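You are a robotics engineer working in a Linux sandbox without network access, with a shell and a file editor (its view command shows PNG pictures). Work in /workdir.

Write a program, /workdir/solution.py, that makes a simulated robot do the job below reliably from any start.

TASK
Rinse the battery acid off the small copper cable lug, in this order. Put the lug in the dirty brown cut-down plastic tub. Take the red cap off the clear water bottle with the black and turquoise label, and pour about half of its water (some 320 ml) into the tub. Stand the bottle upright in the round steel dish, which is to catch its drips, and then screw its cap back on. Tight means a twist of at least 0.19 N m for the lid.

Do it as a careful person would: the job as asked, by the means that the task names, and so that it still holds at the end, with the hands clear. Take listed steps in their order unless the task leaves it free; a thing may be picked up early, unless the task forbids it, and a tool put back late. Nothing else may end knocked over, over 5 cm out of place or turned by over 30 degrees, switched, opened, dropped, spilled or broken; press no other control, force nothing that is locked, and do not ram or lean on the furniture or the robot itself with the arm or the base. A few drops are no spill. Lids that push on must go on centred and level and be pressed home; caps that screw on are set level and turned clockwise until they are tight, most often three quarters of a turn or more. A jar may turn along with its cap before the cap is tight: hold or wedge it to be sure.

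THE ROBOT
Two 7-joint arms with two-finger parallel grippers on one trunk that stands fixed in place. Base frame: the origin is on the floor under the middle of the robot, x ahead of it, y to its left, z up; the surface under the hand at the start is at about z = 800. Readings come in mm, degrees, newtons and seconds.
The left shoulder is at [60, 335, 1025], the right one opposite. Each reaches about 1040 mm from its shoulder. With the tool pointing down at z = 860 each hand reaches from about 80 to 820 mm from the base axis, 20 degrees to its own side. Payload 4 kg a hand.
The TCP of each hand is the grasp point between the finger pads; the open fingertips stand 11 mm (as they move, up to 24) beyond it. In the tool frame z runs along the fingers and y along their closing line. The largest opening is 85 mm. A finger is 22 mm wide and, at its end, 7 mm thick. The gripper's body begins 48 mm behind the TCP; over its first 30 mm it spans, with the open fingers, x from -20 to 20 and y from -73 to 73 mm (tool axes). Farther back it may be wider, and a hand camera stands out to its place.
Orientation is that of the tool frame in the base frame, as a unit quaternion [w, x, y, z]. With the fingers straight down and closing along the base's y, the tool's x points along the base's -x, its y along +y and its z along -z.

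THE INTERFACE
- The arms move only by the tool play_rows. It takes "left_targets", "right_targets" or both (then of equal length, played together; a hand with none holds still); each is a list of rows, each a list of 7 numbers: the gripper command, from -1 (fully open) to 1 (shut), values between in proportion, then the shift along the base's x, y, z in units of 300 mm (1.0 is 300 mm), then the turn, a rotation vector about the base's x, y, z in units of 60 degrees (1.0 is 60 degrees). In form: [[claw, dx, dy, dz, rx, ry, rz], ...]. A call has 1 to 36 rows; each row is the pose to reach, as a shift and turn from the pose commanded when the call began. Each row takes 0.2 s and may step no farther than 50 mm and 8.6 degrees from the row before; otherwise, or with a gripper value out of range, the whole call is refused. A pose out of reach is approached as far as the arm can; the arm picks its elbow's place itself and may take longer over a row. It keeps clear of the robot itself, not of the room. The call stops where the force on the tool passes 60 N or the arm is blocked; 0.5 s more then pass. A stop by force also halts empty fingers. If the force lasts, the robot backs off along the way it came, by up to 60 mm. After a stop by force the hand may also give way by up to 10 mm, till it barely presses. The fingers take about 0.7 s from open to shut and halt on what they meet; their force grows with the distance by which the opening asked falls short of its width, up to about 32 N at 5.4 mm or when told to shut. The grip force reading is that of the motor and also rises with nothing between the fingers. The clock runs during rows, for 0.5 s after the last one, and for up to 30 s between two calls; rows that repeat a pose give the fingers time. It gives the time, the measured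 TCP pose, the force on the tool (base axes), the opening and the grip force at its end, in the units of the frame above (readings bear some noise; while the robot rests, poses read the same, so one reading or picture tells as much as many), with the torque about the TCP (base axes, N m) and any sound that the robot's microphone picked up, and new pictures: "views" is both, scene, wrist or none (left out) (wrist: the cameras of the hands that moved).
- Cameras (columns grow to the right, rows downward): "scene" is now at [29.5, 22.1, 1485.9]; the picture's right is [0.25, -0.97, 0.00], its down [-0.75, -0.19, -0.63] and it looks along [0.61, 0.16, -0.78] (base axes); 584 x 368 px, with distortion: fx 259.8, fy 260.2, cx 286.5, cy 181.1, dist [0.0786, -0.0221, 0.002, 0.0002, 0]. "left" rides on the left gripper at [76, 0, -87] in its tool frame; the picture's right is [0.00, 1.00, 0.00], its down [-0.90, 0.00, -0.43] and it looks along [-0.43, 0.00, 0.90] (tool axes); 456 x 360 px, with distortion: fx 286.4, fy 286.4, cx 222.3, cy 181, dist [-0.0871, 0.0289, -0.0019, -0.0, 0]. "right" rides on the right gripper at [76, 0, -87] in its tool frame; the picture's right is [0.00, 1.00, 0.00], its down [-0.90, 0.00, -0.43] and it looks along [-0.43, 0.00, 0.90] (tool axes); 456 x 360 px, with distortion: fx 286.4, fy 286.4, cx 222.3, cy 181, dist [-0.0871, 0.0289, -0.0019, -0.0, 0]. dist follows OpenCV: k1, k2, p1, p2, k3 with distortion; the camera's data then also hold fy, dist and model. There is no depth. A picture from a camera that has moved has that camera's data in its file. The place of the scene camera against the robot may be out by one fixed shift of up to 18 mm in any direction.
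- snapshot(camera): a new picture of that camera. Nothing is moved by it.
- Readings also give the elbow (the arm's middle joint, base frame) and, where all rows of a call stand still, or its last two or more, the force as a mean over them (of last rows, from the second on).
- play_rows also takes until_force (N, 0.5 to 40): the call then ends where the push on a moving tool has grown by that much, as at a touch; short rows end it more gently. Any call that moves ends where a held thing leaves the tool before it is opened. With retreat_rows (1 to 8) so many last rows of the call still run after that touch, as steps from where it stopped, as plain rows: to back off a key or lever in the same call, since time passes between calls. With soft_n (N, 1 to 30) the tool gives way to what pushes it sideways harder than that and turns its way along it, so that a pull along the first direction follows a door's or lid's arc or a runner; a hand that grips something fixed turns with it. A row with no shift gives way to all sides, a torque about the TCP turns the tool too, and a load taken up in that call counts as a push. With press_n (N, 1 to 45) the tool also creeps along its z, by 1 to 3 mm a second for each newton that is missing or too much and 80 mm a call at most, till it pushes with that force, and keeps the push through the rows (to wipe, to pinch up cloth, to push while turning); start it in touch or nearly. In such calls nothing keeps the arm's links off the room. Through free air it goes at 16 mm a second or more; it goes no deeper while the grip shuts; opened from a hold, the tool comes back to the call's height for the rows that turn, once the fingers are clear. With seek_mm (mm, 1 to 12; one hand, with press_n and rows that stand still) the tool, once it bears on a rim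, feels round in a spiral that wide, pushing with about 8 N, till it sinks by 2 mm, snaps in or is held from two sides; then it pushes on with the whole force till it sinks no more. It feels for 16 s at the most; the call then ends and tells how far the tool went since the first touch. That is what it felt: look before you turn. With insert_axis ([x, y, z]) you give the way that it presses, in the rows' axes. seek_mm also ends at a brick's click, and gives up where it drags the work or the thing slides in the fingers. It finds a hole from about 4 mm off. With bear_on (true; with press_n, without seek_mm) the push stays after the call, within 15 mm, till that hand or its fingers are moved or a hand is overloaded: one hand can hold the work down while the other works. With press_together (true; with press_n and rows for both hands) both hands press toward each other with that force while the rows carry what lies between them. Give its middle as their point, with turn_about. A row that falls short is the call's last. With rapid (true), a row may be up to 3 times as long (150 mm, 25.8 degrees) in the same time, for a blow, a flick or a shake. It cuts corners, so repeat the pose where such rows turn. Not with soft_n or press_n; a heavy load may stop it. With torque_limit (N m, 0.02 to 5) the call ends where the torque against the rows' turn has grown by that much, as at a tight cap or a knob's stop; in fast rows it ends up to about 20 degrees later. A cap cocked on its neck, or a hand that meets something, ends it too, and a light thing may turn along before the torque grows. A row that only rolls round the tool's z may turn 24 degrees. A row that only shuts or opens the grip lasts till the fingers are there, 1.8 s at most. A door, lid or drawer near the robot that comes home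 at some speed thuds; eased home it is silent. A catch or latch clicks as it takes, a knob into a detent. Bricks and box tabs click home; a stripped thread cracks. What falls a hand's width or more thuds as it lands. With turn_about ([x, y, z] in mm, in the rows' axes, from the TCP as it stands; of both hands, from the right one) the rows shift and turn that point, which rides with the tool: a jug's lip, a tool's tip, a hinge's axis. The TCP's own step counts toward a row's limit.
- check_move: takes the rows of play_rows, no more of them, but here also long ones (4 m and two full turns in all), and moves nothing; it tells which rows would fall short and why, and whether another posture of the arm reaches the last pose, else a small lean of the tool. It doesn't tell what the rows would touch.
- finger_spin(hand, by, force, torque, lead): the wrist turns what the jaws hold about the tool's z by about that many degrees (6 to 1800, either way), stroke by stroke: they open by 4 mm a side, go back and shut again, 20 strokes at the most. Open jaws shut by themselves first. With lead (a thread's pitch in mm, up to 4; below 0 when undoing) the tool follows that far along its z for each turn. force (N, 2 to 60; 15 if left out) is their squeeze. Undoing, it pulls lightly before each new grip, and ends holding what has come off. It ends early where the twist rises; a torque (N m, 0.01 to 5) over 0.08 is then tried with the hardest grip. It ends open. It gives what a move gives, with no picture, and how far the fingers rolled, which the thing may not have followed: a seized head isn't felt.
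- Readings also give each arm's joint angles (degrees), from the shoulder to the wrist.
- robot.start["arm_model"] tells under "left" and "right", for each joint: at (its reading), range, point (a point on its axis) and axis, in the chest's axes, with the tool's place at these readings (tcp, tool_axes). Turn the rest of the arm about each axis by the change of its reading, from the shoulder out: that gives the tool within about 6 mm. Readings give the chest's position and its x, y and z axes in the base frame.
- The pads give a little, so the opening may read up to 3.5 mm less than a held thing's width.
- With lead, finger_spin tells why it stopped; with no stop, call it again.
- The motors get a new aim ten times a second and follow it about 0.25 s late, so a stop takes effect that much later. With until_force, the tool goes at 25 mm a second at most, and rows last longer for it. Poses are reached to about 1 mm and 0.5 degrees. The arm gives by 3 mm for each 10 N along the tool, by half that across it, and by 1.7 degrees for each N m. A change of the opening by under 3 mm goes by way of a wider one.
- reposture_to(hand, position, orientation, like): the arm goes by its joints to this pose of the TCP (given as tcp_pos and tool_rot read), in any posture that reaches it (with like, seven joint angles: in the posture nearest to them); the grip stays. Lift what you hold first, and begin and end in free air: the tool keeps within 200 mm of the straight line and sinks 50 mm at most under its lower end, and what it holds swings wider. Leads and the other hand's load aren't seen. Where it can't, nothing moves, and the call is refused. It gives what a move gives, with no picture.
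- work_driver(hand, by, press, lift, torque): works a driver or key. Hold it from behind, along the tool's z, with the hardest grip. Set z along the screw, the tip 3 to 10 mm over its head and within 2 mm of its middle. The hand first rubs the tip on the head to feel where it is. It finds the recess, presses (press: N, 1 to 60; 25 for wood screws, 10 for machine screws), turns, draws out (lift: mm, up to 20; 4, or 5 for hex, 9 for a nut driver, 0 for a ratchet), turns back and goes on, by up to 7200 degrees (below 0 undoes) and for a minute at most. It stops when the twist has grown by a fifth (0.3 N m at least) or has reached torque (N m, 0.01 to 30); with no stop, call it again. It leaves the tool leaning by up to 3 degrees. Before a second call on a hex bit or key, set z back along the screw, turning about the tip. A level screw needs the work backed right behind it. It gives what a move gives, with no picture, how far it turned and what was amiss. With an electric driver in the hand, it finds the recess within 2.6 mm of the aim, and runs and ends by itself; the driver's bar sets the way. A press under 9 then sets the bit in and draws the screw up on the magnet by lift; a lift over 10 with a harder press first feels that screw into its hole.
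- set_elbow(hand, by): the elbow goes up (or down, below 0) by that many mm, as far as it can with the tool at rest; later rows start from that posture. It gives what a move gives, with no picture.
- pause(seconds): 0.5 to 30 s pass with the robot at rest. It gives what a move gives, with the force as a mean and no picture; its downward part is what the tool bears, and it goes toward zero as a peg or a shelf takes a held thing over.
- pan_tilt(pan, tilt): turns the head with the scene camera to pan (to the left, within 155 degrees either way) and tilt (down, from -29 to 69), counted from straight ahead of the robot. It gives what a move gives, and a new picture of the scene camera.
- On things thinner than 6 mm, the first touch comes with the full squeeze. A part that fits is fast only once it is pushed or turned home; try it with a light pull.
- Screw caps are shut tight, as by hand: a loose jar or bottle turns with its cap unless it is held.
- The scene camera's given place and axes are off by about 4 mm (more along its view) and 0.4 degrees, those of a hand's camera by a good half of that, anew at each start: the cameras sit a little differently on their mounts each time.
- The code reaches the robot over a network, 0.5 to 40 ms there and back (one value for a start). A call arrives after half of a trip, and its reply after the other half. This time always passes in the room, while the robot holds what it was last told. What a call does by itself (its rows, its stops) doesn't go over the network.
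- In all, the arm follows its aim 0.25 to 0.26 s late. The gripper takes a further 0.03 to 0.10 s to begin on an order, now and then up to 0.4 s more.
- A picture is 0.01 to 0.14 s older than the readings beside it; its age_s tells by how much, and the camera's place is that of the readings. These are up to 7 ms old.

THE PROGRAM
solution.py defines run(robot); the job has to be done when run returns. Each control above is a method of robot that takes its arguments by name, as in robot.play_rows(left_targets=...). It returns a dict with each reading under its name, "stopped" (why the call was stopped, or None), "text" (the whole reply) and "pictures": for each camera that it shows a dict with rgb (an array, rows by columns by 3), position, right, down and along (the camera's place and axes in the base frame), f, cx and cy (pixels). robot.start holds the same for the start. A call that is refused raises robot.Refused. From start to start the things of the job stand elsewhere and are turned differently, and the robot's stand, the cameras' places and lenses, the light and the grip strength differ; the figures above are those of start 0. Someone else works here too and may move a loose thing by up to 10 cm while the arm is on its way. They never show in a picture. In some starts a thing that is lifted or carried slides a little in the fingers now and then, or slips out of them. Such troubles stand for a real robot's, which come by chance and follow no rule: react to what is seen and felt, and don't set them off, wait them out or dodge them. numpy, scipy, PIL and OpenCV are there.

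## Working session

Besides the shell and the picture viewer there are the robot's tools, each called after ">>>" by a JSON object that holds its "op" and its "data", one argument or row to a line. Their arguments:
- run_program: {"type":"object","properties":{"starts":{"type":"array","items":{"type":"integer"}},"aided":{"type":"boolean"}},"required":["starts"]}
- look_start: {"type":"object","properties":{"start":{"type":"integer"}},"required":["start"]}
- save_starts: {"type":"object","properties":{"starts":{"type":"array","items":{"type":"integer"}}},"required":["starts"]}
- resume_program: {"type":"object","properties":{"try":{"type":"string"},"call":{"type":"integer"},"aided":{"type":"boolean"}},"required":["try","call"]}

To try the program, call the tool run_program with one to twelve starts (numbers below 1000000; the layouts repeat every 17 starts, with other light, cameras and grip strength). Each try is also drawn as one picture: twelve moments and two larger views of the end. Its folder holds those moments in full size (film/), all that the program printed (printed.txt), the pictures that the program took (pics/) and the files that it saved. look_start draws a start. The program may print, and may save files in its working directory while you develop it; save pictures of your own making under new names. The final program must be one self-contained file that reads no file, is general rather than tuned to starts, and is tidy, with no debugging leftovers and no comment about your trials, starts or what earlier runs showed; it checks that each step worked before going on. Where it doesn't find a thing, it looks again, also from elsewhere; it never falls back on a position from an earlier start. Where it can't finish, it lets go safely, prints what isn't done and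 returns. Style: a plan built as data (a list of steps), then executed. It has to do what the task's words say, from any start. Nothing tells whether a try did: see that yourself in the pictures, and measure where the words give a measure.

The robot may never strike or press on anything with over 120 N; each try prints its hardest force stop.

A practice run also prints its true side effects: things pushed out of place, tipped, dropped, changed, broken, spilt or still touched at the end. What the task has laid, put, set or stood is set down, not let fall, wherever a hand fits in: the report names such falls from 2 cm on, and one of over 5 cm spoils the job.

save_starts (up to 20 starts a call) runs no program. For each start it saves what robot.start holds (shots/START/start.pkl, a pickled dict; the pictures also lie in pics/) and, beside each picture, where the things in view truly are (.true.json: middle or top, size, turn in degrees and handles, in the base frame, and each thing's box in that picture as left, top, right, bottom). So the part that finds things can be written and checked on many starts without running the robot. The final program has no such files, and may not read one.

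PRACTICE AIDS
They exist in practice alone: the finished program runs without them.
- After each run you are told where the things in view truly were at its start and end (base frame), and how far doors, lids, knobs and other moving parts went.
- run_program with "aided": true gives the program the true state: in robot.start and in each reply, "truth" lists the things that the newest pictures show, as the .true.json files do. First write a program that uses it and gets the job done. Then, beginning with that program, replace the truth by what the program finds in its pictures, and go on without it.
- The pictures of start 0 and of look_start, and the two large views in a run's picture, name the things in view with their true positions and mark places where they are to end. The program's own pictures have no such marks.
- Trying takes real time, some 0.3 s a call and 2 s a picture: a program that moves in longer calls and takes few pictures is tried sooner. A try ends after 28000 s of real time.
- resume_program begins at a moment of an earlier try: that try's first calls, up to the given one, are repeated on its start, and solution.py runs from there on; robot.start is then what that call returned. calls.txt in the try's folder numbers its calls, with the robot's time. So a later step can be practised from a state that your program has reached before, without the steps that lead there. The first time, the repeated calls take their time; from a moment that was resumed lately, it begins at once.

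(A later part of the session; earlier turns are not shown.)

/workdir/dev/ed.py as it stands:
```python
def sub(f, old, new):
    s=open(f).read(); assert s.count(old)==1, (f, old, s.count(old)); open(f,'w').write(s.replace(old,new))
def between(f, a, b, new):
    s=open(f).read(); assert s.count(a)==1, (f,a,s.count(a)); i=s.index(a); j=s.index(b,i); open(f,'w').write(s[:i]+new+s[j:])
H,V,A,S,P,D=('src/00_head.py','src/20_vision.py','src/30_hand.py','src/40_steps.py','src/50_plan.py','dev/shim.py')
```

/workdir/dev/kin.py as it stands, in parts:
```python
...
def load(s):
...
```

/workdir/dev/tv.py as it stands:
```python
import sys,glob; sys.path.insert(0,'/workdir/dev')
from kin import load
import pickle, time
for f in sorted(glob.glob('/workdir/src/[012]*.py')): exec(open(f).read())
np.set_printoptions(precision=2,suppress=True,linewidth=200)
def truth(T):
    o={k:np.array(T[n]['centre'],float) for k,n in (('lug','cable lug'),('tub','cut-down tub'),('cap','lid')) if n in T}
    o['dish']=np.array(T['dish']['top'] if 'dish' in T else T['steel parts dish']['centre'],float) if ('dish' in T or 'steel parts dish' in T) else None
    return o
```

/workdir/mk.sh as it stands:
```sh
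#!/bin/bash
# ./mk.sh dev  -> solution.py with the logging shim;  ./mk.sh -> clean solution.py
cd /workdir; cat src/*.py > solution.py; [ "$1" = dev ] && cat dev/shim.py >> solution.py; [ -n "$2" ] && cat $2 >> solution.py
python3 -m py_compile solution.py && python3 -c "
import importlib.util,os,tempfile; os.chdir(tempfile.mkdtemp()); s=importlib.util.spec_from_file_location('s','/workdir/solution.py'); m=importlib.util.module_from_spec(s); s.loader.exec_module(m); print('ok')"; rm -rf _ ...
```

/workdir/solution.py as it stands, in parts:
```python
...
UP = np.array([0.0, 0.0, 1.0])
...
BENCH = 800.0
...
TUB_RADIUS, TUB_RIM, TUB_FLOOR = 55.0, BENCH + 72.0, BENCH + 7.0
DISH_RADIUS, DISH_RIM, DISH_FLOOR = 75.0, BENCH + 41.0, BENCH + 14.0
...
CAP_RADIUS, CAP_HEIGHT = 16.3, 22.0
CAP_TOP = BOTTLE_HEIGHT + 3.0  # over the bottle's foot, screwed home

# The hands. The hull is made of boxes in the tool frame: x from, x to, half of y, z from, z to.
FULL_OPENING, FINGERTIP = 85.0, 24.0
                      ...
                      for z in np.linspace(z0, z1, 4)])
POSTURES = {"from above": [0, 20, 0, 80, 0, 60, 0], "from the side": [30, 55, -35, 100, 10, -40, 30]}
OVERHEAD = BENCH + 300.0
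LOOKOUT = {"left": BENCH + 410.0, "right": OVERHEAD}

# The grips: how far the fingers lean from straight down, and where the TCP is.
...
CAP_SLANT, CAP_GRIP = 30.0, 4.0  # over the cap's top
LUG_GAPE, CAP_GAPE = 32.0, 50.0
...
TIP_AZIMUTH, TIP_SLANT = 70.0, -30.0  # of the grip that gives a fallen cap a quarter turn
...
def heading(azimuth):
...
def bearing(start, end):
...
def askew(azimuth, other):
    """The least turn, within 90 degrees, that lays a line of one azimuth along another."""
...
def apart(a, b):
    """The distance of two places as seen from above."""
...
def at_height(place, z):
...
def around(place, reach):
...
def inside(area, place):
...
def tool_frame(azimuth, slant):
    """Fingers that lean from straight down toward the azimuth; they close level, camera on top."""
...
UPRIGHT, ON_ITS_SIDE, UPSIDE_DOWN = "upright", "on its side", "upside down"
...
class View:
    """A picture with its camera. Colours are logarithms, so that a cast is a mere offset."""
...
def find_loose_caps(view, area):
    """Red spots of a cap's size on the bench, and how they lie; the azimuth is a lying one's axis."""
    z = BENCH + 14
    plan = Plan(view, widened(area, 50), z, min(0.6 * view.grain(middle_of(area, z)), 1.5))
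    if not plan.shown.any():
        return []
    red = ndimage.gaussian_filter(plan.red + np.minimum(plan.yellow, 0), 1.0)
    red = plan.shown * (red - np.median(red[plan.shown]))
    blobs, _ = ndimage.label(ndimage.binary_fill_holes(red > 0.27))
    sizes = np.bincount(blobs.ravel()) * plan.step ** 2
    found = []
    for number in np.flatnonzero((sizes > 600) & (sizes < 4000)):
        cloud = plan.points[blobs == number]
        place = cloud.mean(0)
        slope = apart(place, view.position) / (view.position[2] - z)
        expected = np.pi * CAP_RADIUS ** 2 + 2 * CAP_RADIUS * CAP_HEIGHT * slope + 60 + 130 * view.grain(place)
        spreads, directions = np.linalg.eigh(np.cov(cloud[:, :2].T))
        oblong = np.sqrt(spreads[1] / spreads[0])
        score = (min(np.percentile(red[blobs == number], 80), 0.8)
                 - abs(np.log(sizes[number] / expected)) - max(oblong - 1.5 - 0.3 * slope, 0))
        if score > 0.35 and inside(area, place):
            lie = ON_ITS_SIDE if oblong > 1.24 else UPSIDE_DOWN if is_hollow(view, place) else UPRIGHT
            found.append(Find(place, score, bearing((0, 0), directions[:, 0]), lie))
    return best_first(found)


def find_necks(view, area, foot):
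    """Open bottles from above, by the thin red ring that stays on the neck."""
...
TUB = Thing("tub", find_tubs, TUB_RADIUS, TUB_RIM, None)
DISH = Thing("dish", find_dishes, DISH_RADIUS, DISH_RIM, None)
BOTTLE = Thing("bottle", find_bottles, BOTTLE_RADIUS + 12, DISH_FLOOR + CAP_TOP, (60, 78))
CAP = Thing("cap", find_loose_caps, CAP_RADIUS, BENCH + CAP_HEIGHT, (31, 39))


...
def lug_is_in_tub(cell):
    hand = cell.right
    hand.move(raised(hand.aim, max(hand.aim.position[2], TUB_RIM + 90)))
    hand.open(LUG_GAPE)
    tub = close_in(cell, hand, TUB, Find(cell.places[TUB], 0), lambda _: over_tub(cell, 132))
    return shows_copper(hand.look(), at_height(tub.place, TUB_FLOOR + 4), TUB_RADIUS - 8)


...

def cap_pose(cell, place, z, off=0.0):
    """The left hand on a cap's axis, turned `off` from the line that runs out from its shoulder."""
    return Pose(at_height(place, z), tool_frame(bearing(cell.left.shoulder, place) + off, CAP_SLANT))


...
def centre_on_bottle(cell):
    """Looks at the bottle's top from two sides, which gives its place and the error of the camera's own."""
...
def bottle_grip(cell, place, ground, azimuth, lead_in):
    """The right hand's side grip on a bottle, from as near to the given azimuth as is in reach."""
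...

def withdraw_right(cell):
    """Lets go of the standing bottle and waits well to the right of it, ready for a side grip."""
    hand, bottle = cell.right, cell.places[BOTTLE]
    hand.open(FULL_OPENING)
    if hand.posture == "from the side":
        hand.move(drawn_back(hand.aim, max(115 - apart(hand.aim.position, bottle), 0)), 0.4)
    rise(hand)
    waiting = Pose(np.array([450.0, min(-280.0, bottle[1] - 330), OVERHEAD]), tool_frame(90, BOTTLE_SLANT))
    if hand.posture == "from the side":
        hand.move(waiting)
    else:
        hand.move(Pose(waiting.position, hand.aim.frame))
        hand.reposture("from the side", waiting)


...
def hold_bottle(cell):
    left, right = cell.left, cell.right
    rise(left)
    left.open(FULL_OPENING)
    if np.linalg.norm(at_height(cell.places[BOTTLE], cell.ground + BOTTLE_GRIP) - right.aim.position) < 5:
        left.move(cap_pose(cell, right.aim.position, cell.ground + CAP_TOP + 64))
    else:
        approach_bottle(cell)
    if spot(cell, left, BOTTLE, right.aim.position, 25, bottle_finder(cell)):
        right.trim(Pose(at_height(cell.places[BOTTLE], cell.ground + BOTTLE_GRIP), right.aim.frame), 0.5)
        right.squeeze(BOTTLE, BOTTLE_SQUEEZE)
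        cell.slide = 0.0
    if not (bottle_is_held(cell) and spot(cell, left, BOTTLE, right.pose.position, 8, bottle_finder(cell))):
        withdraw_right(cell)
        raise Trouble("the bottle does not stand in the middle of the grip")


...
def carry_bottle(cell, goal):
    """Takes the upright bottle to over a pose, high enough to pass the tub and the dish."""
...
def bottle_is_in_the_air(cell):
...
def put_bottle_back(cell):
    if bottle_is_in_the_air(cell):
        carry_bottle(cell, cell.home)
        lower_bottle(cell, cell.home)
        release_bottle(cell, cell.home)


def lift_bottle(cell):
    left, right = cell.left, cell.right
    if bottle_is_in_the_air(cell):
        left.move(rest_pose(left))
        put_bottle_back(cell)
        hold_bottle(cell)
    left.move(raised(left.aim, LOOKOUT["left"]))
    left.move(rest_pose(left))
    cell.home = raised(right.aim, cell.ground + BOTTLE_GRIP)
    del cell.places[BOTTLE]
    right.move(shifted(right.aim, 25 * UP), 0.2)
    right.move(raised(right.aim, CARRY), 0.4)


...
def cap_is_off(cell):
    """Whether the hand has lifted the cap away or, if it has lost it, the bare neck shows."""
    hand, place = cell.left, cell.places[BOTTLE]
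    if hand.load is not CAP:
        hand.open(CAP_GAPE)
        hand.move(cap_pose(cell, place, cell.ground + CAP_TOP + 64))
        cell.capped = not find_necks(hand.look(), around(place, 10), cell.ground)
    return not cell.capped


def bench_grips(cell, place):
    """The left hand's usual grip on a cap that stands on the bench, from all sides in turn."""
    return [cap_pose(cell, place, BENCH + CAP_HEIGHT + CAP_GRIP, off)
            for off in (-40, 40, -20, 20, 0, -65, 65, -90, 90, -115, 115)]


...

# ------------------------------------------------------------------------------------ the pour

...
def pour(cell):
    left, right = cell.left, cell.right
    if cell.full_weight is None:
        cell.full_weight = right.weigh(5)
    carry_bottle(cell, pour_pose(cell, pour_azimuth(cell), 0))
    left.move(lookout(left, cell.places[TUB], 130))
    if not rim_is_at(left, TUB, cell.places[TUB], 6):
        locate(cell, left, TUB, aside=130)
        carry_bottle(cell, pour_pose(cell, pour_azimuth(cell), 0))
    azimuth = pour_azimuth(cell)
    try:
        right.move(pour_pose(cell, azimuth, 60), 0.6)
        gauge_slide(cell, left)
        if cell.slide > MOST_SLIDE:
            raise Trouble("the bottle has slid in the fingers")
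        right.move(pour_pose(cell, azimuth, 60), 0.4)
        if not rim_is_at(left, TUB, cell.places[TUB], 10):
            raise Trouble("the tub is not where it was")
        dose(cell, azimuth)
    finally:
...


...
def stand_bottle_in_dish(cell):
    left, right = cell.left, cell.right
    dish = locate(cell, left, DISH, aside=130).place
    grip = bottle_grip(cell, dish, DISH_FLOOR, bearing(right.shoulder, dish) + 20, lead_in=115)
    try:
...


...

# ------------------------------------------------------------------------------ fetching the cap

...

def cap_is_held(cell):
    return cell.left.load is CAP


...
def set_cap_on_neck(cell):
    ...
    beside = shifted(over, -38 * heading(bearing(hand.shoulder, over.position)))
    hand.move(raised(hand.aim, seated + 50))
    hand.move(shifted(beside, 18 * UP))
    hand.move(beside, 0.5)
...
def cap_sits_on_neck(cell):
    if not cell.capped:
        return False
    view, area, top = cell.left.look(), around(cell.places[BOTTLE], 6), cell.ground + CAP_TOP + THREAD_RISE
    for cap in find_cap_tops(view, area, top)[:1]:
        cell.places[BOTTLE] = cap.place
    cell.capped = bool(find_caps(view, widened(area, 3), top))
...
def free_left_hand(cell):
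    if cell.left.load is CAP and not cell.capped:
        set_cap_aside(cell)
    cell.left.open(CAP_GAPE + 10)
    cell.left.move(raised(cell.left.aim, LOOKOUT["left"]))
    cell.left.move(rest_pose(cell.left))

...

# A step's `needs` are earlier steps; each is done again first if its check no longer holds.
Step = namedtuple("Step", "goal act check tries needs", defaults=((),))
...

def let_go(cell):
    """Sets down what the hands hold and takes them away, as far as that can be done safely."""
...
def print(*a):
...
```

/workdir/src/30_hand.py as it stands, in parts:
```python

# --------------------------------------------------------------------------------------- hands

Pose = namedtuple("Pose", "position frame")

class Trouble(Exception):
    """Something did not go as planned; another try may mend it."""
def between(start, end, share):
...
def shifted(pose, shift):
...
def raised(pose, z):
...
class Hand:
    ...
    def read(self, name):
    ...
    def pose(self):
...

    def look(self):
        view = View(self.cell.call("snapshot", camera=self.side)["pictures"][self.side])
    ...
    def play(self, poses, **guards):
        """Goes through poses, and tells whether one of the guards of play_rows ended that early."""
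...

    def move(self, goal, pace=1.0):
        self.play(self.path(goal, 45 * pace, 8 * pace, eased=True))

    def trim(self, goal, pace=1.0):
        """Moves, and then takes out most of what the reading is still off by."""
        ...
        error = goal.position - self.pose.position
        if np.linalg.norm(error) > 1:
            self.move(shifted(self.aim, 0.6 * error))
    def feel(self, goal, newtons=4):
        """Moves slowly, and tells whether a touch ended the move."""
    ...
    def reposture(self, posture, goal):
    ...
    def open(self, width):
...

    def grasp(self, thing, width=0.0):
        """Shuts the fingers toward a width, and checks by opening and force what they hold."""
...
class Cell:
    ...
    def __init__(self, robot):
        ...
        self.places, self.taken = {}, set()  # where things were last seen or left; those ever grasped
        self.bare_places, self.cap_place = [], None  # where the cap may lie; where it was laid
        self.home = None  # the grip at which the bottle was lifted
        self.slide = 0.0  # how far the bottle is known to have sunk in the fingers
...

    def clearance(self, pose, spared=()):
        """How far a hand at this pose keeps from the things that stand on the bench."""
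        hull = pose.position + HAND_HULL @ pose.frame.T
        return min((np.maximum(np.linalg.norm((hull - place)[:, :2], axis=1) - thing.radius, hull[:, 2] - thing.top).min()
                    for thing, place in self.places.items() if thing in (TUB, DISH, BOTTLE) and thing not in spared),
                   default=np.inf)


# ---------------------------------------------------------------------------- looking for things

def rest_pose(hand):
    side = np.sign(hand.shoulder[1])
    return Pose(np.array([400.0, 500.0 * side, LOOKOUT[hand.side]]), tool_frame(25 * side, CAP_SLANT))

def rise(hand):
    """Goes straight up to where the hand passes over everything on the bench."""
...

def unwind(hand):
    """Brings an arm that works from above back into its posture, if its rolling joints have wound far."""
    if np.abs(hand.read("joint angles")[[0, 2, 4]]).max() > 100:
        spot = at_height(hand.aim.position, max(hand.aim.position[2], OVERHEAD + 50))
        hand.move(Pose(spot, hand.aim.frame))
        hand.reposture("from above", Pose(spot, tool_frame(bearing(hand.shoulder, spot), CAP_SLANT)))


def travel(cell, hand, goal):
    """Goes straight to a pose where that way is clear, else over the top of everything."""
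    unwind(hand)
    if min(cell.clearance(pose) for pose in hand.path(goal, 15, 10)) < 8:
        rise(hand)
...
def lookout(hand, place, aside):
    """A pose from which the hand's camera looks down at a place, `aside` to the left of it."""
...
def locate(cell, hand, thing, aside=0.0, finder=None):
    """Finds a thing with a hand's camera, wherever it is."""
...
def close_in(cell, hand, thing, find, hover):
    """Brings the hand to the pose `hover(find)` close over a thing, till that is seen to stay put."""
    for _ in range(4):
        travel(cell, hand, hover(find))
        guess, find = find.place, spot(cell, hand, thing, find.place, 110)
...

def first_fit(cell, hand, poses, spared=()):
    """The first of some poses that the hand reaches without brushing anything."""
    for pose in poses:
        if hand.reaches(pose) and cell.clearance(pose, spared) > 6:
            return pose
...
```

```bash
cd /workdir && cp -r src dev/src_v3 && python3 - <<'EOF'
exec(open('dev/ed.py').read())
between(H,'# The hands. The hull','POSTURES =','''# The hands. Behind the fingers, the hull is made of boxes in the tool frame: x from, x to, half of y, z from, z to.
FULL_OPENING, FINGERTIP = 85.0, 24.0
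WRIST, WRIST_RANGE = 310.0, (330.0, 705.0)
HAND_BOXES = ((-20, 20, 58, -80, -25), (45, 100, 30, -115, -65), (-50, 115, 60, -160, -115), (-50, 50, 50, -310, -160))
HAND_HULL = np.array([(x, y, z) for x0, x1, half, z0, z1 in HAND_BOXES for x in np.linspace(x0, x1, 5)
                      for y in np.linspace(-half, half, 5) for z in np.linspace(z0, z1, 4)])
''')
sub(H,'LOOKOUT = {"left": BENCH + 410.0, "right": OVERHEAD}\n','LOOKOUT = {"left": BENCH + 430.0, "right": OVERHEAD}\nASIDE = 130.0  # how far to the left of the right hand\'s work the left camera watches it\n')
sub(V,'if score > 0.35 and inside(area, place):','if score > 0.5 and inside(area, place):')
sub(V,'''BENCH + CAP_HEIGHT, (31, 39))''','''BENCH + CAP_HEIGHT, (31, 39))
CAP_BY_ITS_FACES = CAP._replace(widths=(18, 39))''') if False else None
sub(A,'''    def look(self):''','''    def clearance(self, pose, spared=()):
        """How far the hand, at a pose, keeps from the bottle and from the walls of the tub and the dish."""
        gape = float(self.read("opening")) / 2
        fingers = [(x, y, z) for x in (-11, 0, 11) for y in (-gape - 8, -gape, gape, gape + 8) for z in (-25, 0, 22)]
        hull = pose.position + np.vstack([HAND_HULL, fingers]) @ pose.frame.T
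        gaps = [np.inf]
        for thing in {TUB, DISH, BOTTLE}.intersection(self.cell.places).difference(spared):
            across = np.linalg.norm((hull - self.cell.places[thing])[:, :2], axis=1) - thing.radius
            gaps.append(np.maximum(np.abs(across) if thing is DISH else across, hull[:, 2] - thing.top).min())
        return min(gaps)

    def look(self):''')
between(A,'''
    def clearance(self, pose, spared=()):
        """How far a hand at this''','''

# -----------------------------------------------------------------''','')
sub(A,'''    def move(self, goal, pace=1.0):
        self.play(''','''    def move(self, goal, pace=1.0):
        if not (np.allclose(goal.position, self.aim.position) and np.allclose(goal.frame, self.aim.frame)):
            self.play(''')
between(A,'def rise(hand)','def unwind','''def rise(hand, z=OVERHEAD):
    """Goes straight up, by default to where the hand passes over everything on the bench."""
    if hand.aim.position[2] < z - 3:
        hand.move(raised(hand.aim, z))


''')
sub(A,'''        spot = at_height(hand.aim.position, max(hand.aim.position[2], OVERHEAD + 50))
        hand.move(Pose(spot, hand.aim.frame))
        hand.reposture("from above", Pose(spot, tool_frame(bearing(hand.shoulder, spot), CAP_SLANT)))
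''','''        rise(hand, OVERHEAD + 50)
        frame = tool_frame(bearing(hand.shoulder, hand.aim.position), CAP_SLANT)
        hand.reposture("from above", Pose(hand.aim.position, frame))
''')
sub(A,'def travel(cell, hand, goal)','def travel(hand, goal)')
sub(A,'min(cell.clearance(pose) for','min(hand.clearance(pose) for')
sub(A,'travel(cell, hand, hover(find))','travel(hand, hover(find))')
sub(A,'def first_fit(cell, hand, poses, spared=())','def first_fit(hand, poses, spared=())')
sub(A,'cell.clearance(pose, spared) > 6','hand.clearance(pose, spared) > 5')
sub(A,'''    def grasp(self, thing, width=0.0):''','''    def grasp(self, thing, width=0.0):''')
sub(A,'''        self.bare_places, self.cap_place = [], None  # where the cap may lie; where it was laid
''','''        self.bare_places = []  # where the cap may be set down
''')
sub(V,'BENCH + CAP_HEIGHT, (31, 39))','BENCH + CAP_HEIGHT, (19, 39))')
s=open(S).read().replace('first_fit(cell, ','first_fit(').replace('travel(cell, ','travel(').replace('aside=130','aside=ASIDE').replace('cell.places[TUB], 130)','cell.places[TUB], ASIDE)'); open(S,'w').write(s)
sub(S,'''    withdraw_right(cell)
    centre_on_bottle(cell)
''','''    withdraw_right(cell)
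    set_cap_aside(cell)
    left.open(FULL_OPENING)
    centre_on_bottle(cell)
''')
sub(S,'''    rise(left)
    left.open(FULL_OPENING)
    if np.linalg''','''    if np.linalg''')
sub(S,'''        left.move(cap_pose(cell, right.aim.position, cell.ground + CAP_TOP + 64))
''','''        watch(cell, cell.places[BOTTLE])
''')
sub(S,'''def cap_pose(''','''def watch(cell, place):
    """Brings the left camera to where it sees what the right hand does at a place."""
    rise(cell.left)
    cell.left.move(lookout(cell.left, place, ASIDE))


def cap_pose(''')
sub(S,'''        carry_bottle(cell, cell.home)
''','''        rise(cell.left, LOOKOUT["left"])
        carry_bottle(cell, cell.home)
''')
between(S,'def lift_bottle','    cell.home =','''def lift_bottle(cell):
    right = cell.right
    if bottle_is_in_the_air(cell):
        put_bottle_back(cell)
        hold_bottle(cell)
    watch(cell, cell.places[TUB])
''')
sub(S,'''    if hand.load is not CAP:
        hand.open(CAP_GAPE)
        hand.move(cap_pose(cell, place, cell.ground + CAP_TOP + 64))
''','''    if hand.load is not CAP and place is not None:
        hand.open(CAP_GAPE)
        hand.move(cap_pose(cell, place, cell.ground + CAP_TOP + 64))
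''')
sub(S,'''the bare neck shows."""
    hand, place = cell.left, cell.places[BOTTLE]
''','''the bare neck shows."""
    hand, place = cell.left, cell.places.get(BOTTLE)
''')
between(S,'def bench_grips','# ------------------------------------------------------------------------------------ the pour','')
sub(S,'''    left.move(lookout(left, cell.places[TUB], ASIDE))
''','''    watch(cell, cell.places[TUB])
''')
sub(S,'''    grip = bottle_grip(cell, dish, DISH_FLOOR''','''    if not cap_is_held(cell) and find_loose_caps(left.look(), around(dish, 55)):
        stand_cap_upright(cell)
        raise Trouble("the fallen cap lay in the dish")
    grip = bottle_grip(cell, dish, DISH_FLOOR''')
between(S,'# ------------------------------------------------------------------------------ fetching','def cap_is_held','''# ------------------------------------------------------------------------ the cap on the bench

def bench_grips(cell, place):
    """The left hand's usual grip on a cap that stands on the bench, from several sides."""
    return [cap_pose(cell, place, BENCH + CAP_HEIGHT + CAP_GRIP, off) for off in (-40, 40, -20, 20, 0, -65, 65)]


def middle_of_cap(place, lying):
    return at_height(place, BENCH + (CAP_RADIUS if lying else CAP_HEIGHT / 2))


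def low_grip(middle, azimuth, slant):
    """Fingers that point at the middle of a cap on the bench, with their tips just clear of the bench."""
    back = (BENCH + FINGERTIP + 1 - middle[2]) * np.tan(np.radians(min(slant, 30)))
    return Pose(at_height(middle - back * heading(azimuth), BENCH + FINGERTIP + 1), tool_frame(azimuth, slant))


def low_grips(cell, cap, slants):
    """Grips on a cap from all sides; a lying one is taken across its axis, or else by its faces."""
    ahead, lying = bearing(cell.left.shoulder, cap.place), cap.lie == ON_ITS_SIDE
    offs = sorted(range(-140, 141, 20), key=abs)
    if lying:
        along, across = askew(ahead, cap.azimuth), askew(ahead, cap.azimuth + 90)
        offs = [along, along - 180 * np.sign(along), across, across - 180 * np.sign(across)]
    return [low_grip(middle_of_cap(cap.place, lying), ahead + off, slant)
            for off in offs if abs(off) <= 140 for slant in slants]


def free_place(cell):
    """Where a cap can be set down and turned over: the hand's pose at the end of such a turn fits there."""
    places = (place for place in cell.bare_places if apart(place, cell.places.get(BOTTLE, (0, 0))) > 140)
    return first_fit(cell.left, (low_grip(at_height(place, BENCH + FINGERTIP + 1), TIP_AZIMUTH, TIP_SLANT + 90)
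                                 for place in places)).position


def take_from_bench(hand, grip):
    travel(hand, shifted(grip, 75 * UP))
    hand.feel(shifted(grip, 26 * UP), 3)
    if hand.aim.position[2] < grip.position[2] + 27:
        hand.trim(hand.aim, 0.5)
        hand.feel(grip, 3)
    try:
        if hand.pose.position[2] > grip.position[2] + 18:
            raise Trouble("something is in the way on the bench")
        hand.grasp(CAP)
    finally:
        hand.move(raised(hand.aim, grip.position[2] + 75), 0.5)


def set_down(cell, hand, pose):
    """Lowers what the hand holds to a pose on the bench by touch, lets go, and rises a little."""
    travel(hand, shifted(pose, 45 * UP))
    hand.move(shifted(pose, 22 * UP), 0.5)
    hand.feel(shifted(pose, -6 * UP), 3)
    if hand.pose.position[2] > pose.position[2] + 19:
        hand.move(shifted(pose, 60 * UP), 0.5)
        raise Trouble("something is in the way on the bench")
    cell.places[hand.load] = pose.position
    hand.open(CAP_GAPE)
    hand.move(shifted(pose, 64 * UP), 0.6)


def set_cap_aside(cell):
    if cap_is_held(cell):
        set_down(cell, cell.left, first_fit(cell.left, bench_grips(cell, free_place(cell))))
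    rise(cell.left)


def examine_cap(cell):
    """Finds the loose cap, and sees from close by how it lies."""
    hand = cell.left
    rise(hand)
    hand.open(CAP_GAPE)

    def hover(cap):
        grips = bench_grips(cell, cap.place) + low_grips(cell, cap._replace(lie=UPRIGHT), (30, 45, 60))
        return first_fit(hand, (shifted(grip, 75 * UP) for grip in grips))

    return close_in(cell, hand, CAP, locate(cell, hand, CAP), hover)


def shift_cap(cell, cap, place):
    """Brings the cap to a place, or gives it a quarter turn if it lies there already."""
    hand, lying = cell.left, cap.lie == ON_ITS_SIDE
    middle, off = middle_of_cap(cap.place, lying), askew(TIP_AZIMUTH, cap.azimuth) * lying
    tipping = apart(cap.place, place) < 40 and abs(off) < 20
    grip = first_fit(hand, [low_grip(middle, TIP_AZIMUTH + off, TIP_SLANT)] if tipping
                     else low_grips(cell, cap, (0, 15, 30, 45, -15, 60)))
    take_from_bench(hand, grip)
    frame = tool_frame(TIP_AZIMUTH, np.degrees(np.arcsin(grip.frame[2, 0])) + 90 * tipping)
    reach = frame @ grip.frame.T @ (middle - grip.position)
    set_down(cell, hand, Pose(middle_of_cap(place, lying != tipping) - reach, frame))


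def stand_cap_upright(cell):
    """With the right arm out of the way, brings a fallen cap to a free place and turns it till it is upright."""
    set_cap_aside(cell)
    put_bottle_back(cell)
    withdraw_right(cell)
    cell.right.move(shifted(cell.right.aim, (0, -490 - cell.right.aim.position[1], 0)))
    for _ in range(8):
        cap, place = examine_cap(cell), free_place(cell)
        if cap.lie == UPRIGHT and apart(cap.place, place) < 40:
            return
        shift_cap(cell, cap, place)
    raise Trouble("the cap does not come to stand upright")


def pick_up_cap(cell):
    stand_cap_upright(cell)
    hold_bottle(cell)
    cap = examine_cap(cell)
    take_from_bench(cell.left, first_fit(cell.left, bench_grips(cell, cap.place)))


''')
sub(S,'''    hand.move(raised(hand.aim, seated + 50))
''','''    rise(hand, seated + 50)
''')
sub(S,'''    if cell.left.load is CAP and not cell.capped:
        set_cap_aside(cell)
    cell.left.open(CAP_GAPE + 10)
    cell.left.move(raised(cell.left.aim, LOOKOUT["left"]))
''','''    if not cell.capped:
        set_cap_aside(cell)
    cell.left.open(CAP_GAPE + 10)
    rise(cell.left, LOOKOUT["left"])
''')
sub(S,'''    hand.move(raised(hand.aim, max(hand.aim.position[2], TUB_RIM + 90)))
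''','''    rise(hand, TUB_RIM + 90)
''')
between(P,"# A step's",'def let_go','''# Before each try at a step, those of its `needs` whose checks do not hold are carried out.
Step = namedtuple("Step", "goal act check tries needs", defaults=((),))

HOLD = Step("take hold of the bottle", hold_bottle, bottle_is_held, 4)
UNCAP = Step("take the cap off", unscrew_cap, cap_is_off, 3, [HOLD])
LIFT = Step("lift the bottle", lift_bottle, bottle_hangs_well, 6, [HOLD, UNCAP])
FETCH_CAP = Step("pick up the cap from the bench", pick_up_cap, cap_is_held, 4)
SET_CAP = Step("set the cap on the neck", set_cap_on_neck, cap_sits_on_neck, 4, [FETCH_CAP])

PLAN = [
    Step("find the lug, the tub, the bottle and the dish", survey, all_are_found, 2),
    Step("put the lug in the tub", put_lug_in_tub, lug_is_in_tub, 6),
    HOLD,
    UNCAP,
    LIFT,
    Step("pour half of the water into the tub", pour, enough_is_poured, 5, [LIFT]),
    Step("stand the bottle in the dish", stand_bottle_in_dish, bottle_is_in_dish, 5, [LIFT]),
    HOLD,
    SET_CAP,
    Step("screw the cap tight", screw_cap_tight, cap_is_tight, 3, [SET_CAP]),
    Step("take the hands away", clear_hands, all_is_in_place, 2),
]


def carry_out(cell, step):
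    for _ in range(step.tries):
        try:
            if not all(need.check(cell) or carry_out(cell, need) for need in step.needs):
                return False
            step.act(cell)
            if step.check(cell):
                return True
            print(f"Tried to {step.goal}, but the check failed.")
        except Trouble as trouble:
            print(f"Tried to {step.goal}, but {trouble}.")
    return False


''')
EOF
./mk.sh dev; sed -n '/^class Cell/,/^def rest_pose/p' src/30_hand.py | tail -16; python3 -m pyflakes solution.py 2>&1 | head
cat > /tmp/a.py <<'EOF'
exec(open('/workdir/dev/tv.py').read())
def R_(q): w,x,y,z=q; return Rotation.from_quat([x,y,z,w]).as_matrix()
for run in sorted(glob.glob('/workdir/runs/01[56]_*')):
    f=sorted(glob.glob(run+'/snap_*left_stand*'))[-1]; d=pickle.load(open(f,'rb')); v=View(d['pic']); v.position+=R_(d['state']['left_tool_rot'])@d['shift']
    b=np.array(d['truth']['bottle']['centre'],float); n=find_necks(v,around(b,25),DISH_FLOOR)
    print(run[-9:],[(np.round((x.place-b)[:2],1).tolist(),round(x.score,2)) for x in n],end='; ')
EOF
python3 /tmp/a.py
```

```text
ok
        """The height of what the bottle stands on."""
        bottle, dish = self.places.get(BOTTLE), self.places.get(DISH)
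        return DISH_FLOOR if bottle is not None and dish is not None and apart(bottle, dish) < 45 else BENCH

    def call(self, control, **arguments):
        try:
            reply = getattr(self.robot, control)(**arguments)
        except self.robot.Refused as refusal:
            raise Trouble(f"{control} was refused: {refusal}") from refusal
        self.readings.update(reply)
        return reply


# ---------------------------------------------------------------------------- looking for things

def rest_pose(hand):
python3.13: No module named pyflakes
5_start10 [([-0.6, -0.3], 0.54)]; 5_start13 [([0.3, 1.9], 0.54)]; 5_start14 [([-1.5, 3.9], 0.58)]; 5_start15 [([-0.7, 3.3], 0.51)]; 5_start16 [([-1.4, 2.5], 0.51)]; 15_start2 [([-1.4, 3.7], 0.55)]; 15_start6 [([-0.0, -1.0], 0.44)]; 15_start7 [([-2.6, 0.7], 0.65)]; 16_start0 [([-1.3, 3.4], 0.41)]; 16_start1 [([-1.1, 1.6], 0.53)]; 6_start11 [([-1.8, 0.9], 0.56)]; 6_start13 [([0.5, 1.7], 0.56)]; 6_start14 [([-2.6, 3.7], 0.53)]; 6_start15 [([-0.6, 3.1], 0.51)]; 6_start16 [([-0.5, 2.0], 0.56)]; 16_start3 [([-1.7, 1.7], 0.54)]; 16_start4 [([-2.5, 2.0], 0.58)]; 16_start9 [([-2.2, -2.4], 0.57)]; 
```

```bash
cd /workdir && ls && cat mk.sh && wc -l src/* dev/shim*
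```

```text
dev
mk.sh
pics
runs
shots
solution.py
src
start0
view
#!/bin/bash
# ./mk.sh dev  -> solution.py with the logging shim;  ./mk.sh -> clean solution.py
cd /workdir; cat src/*.py > solution.py; [ "$1" = dev ] && cat dev/shim.py >> solution.py; [ -n "$2" ] && cat $2 >> solution.py
python3 -m py_compile solution.py && python3 -c "
import importlib.util,os,tempfile; os.chdir(tempfile.mkdtemp()); s=importlib.util.spec_from_file_location('s','/workdir/solution.py'); m=importlib.util.module_from_spec(s); s.loader.exec_module(m); print('ok')"; rm -rf __pycache__
   55 src/00_head.py
   55 src/10_geom.py
  304 src/20_vision.py
  278 src/30_hand.py
  603 src/40_steps.py
   59 src/50_plan.py
   66 dev/shim.py
 1420 total
```

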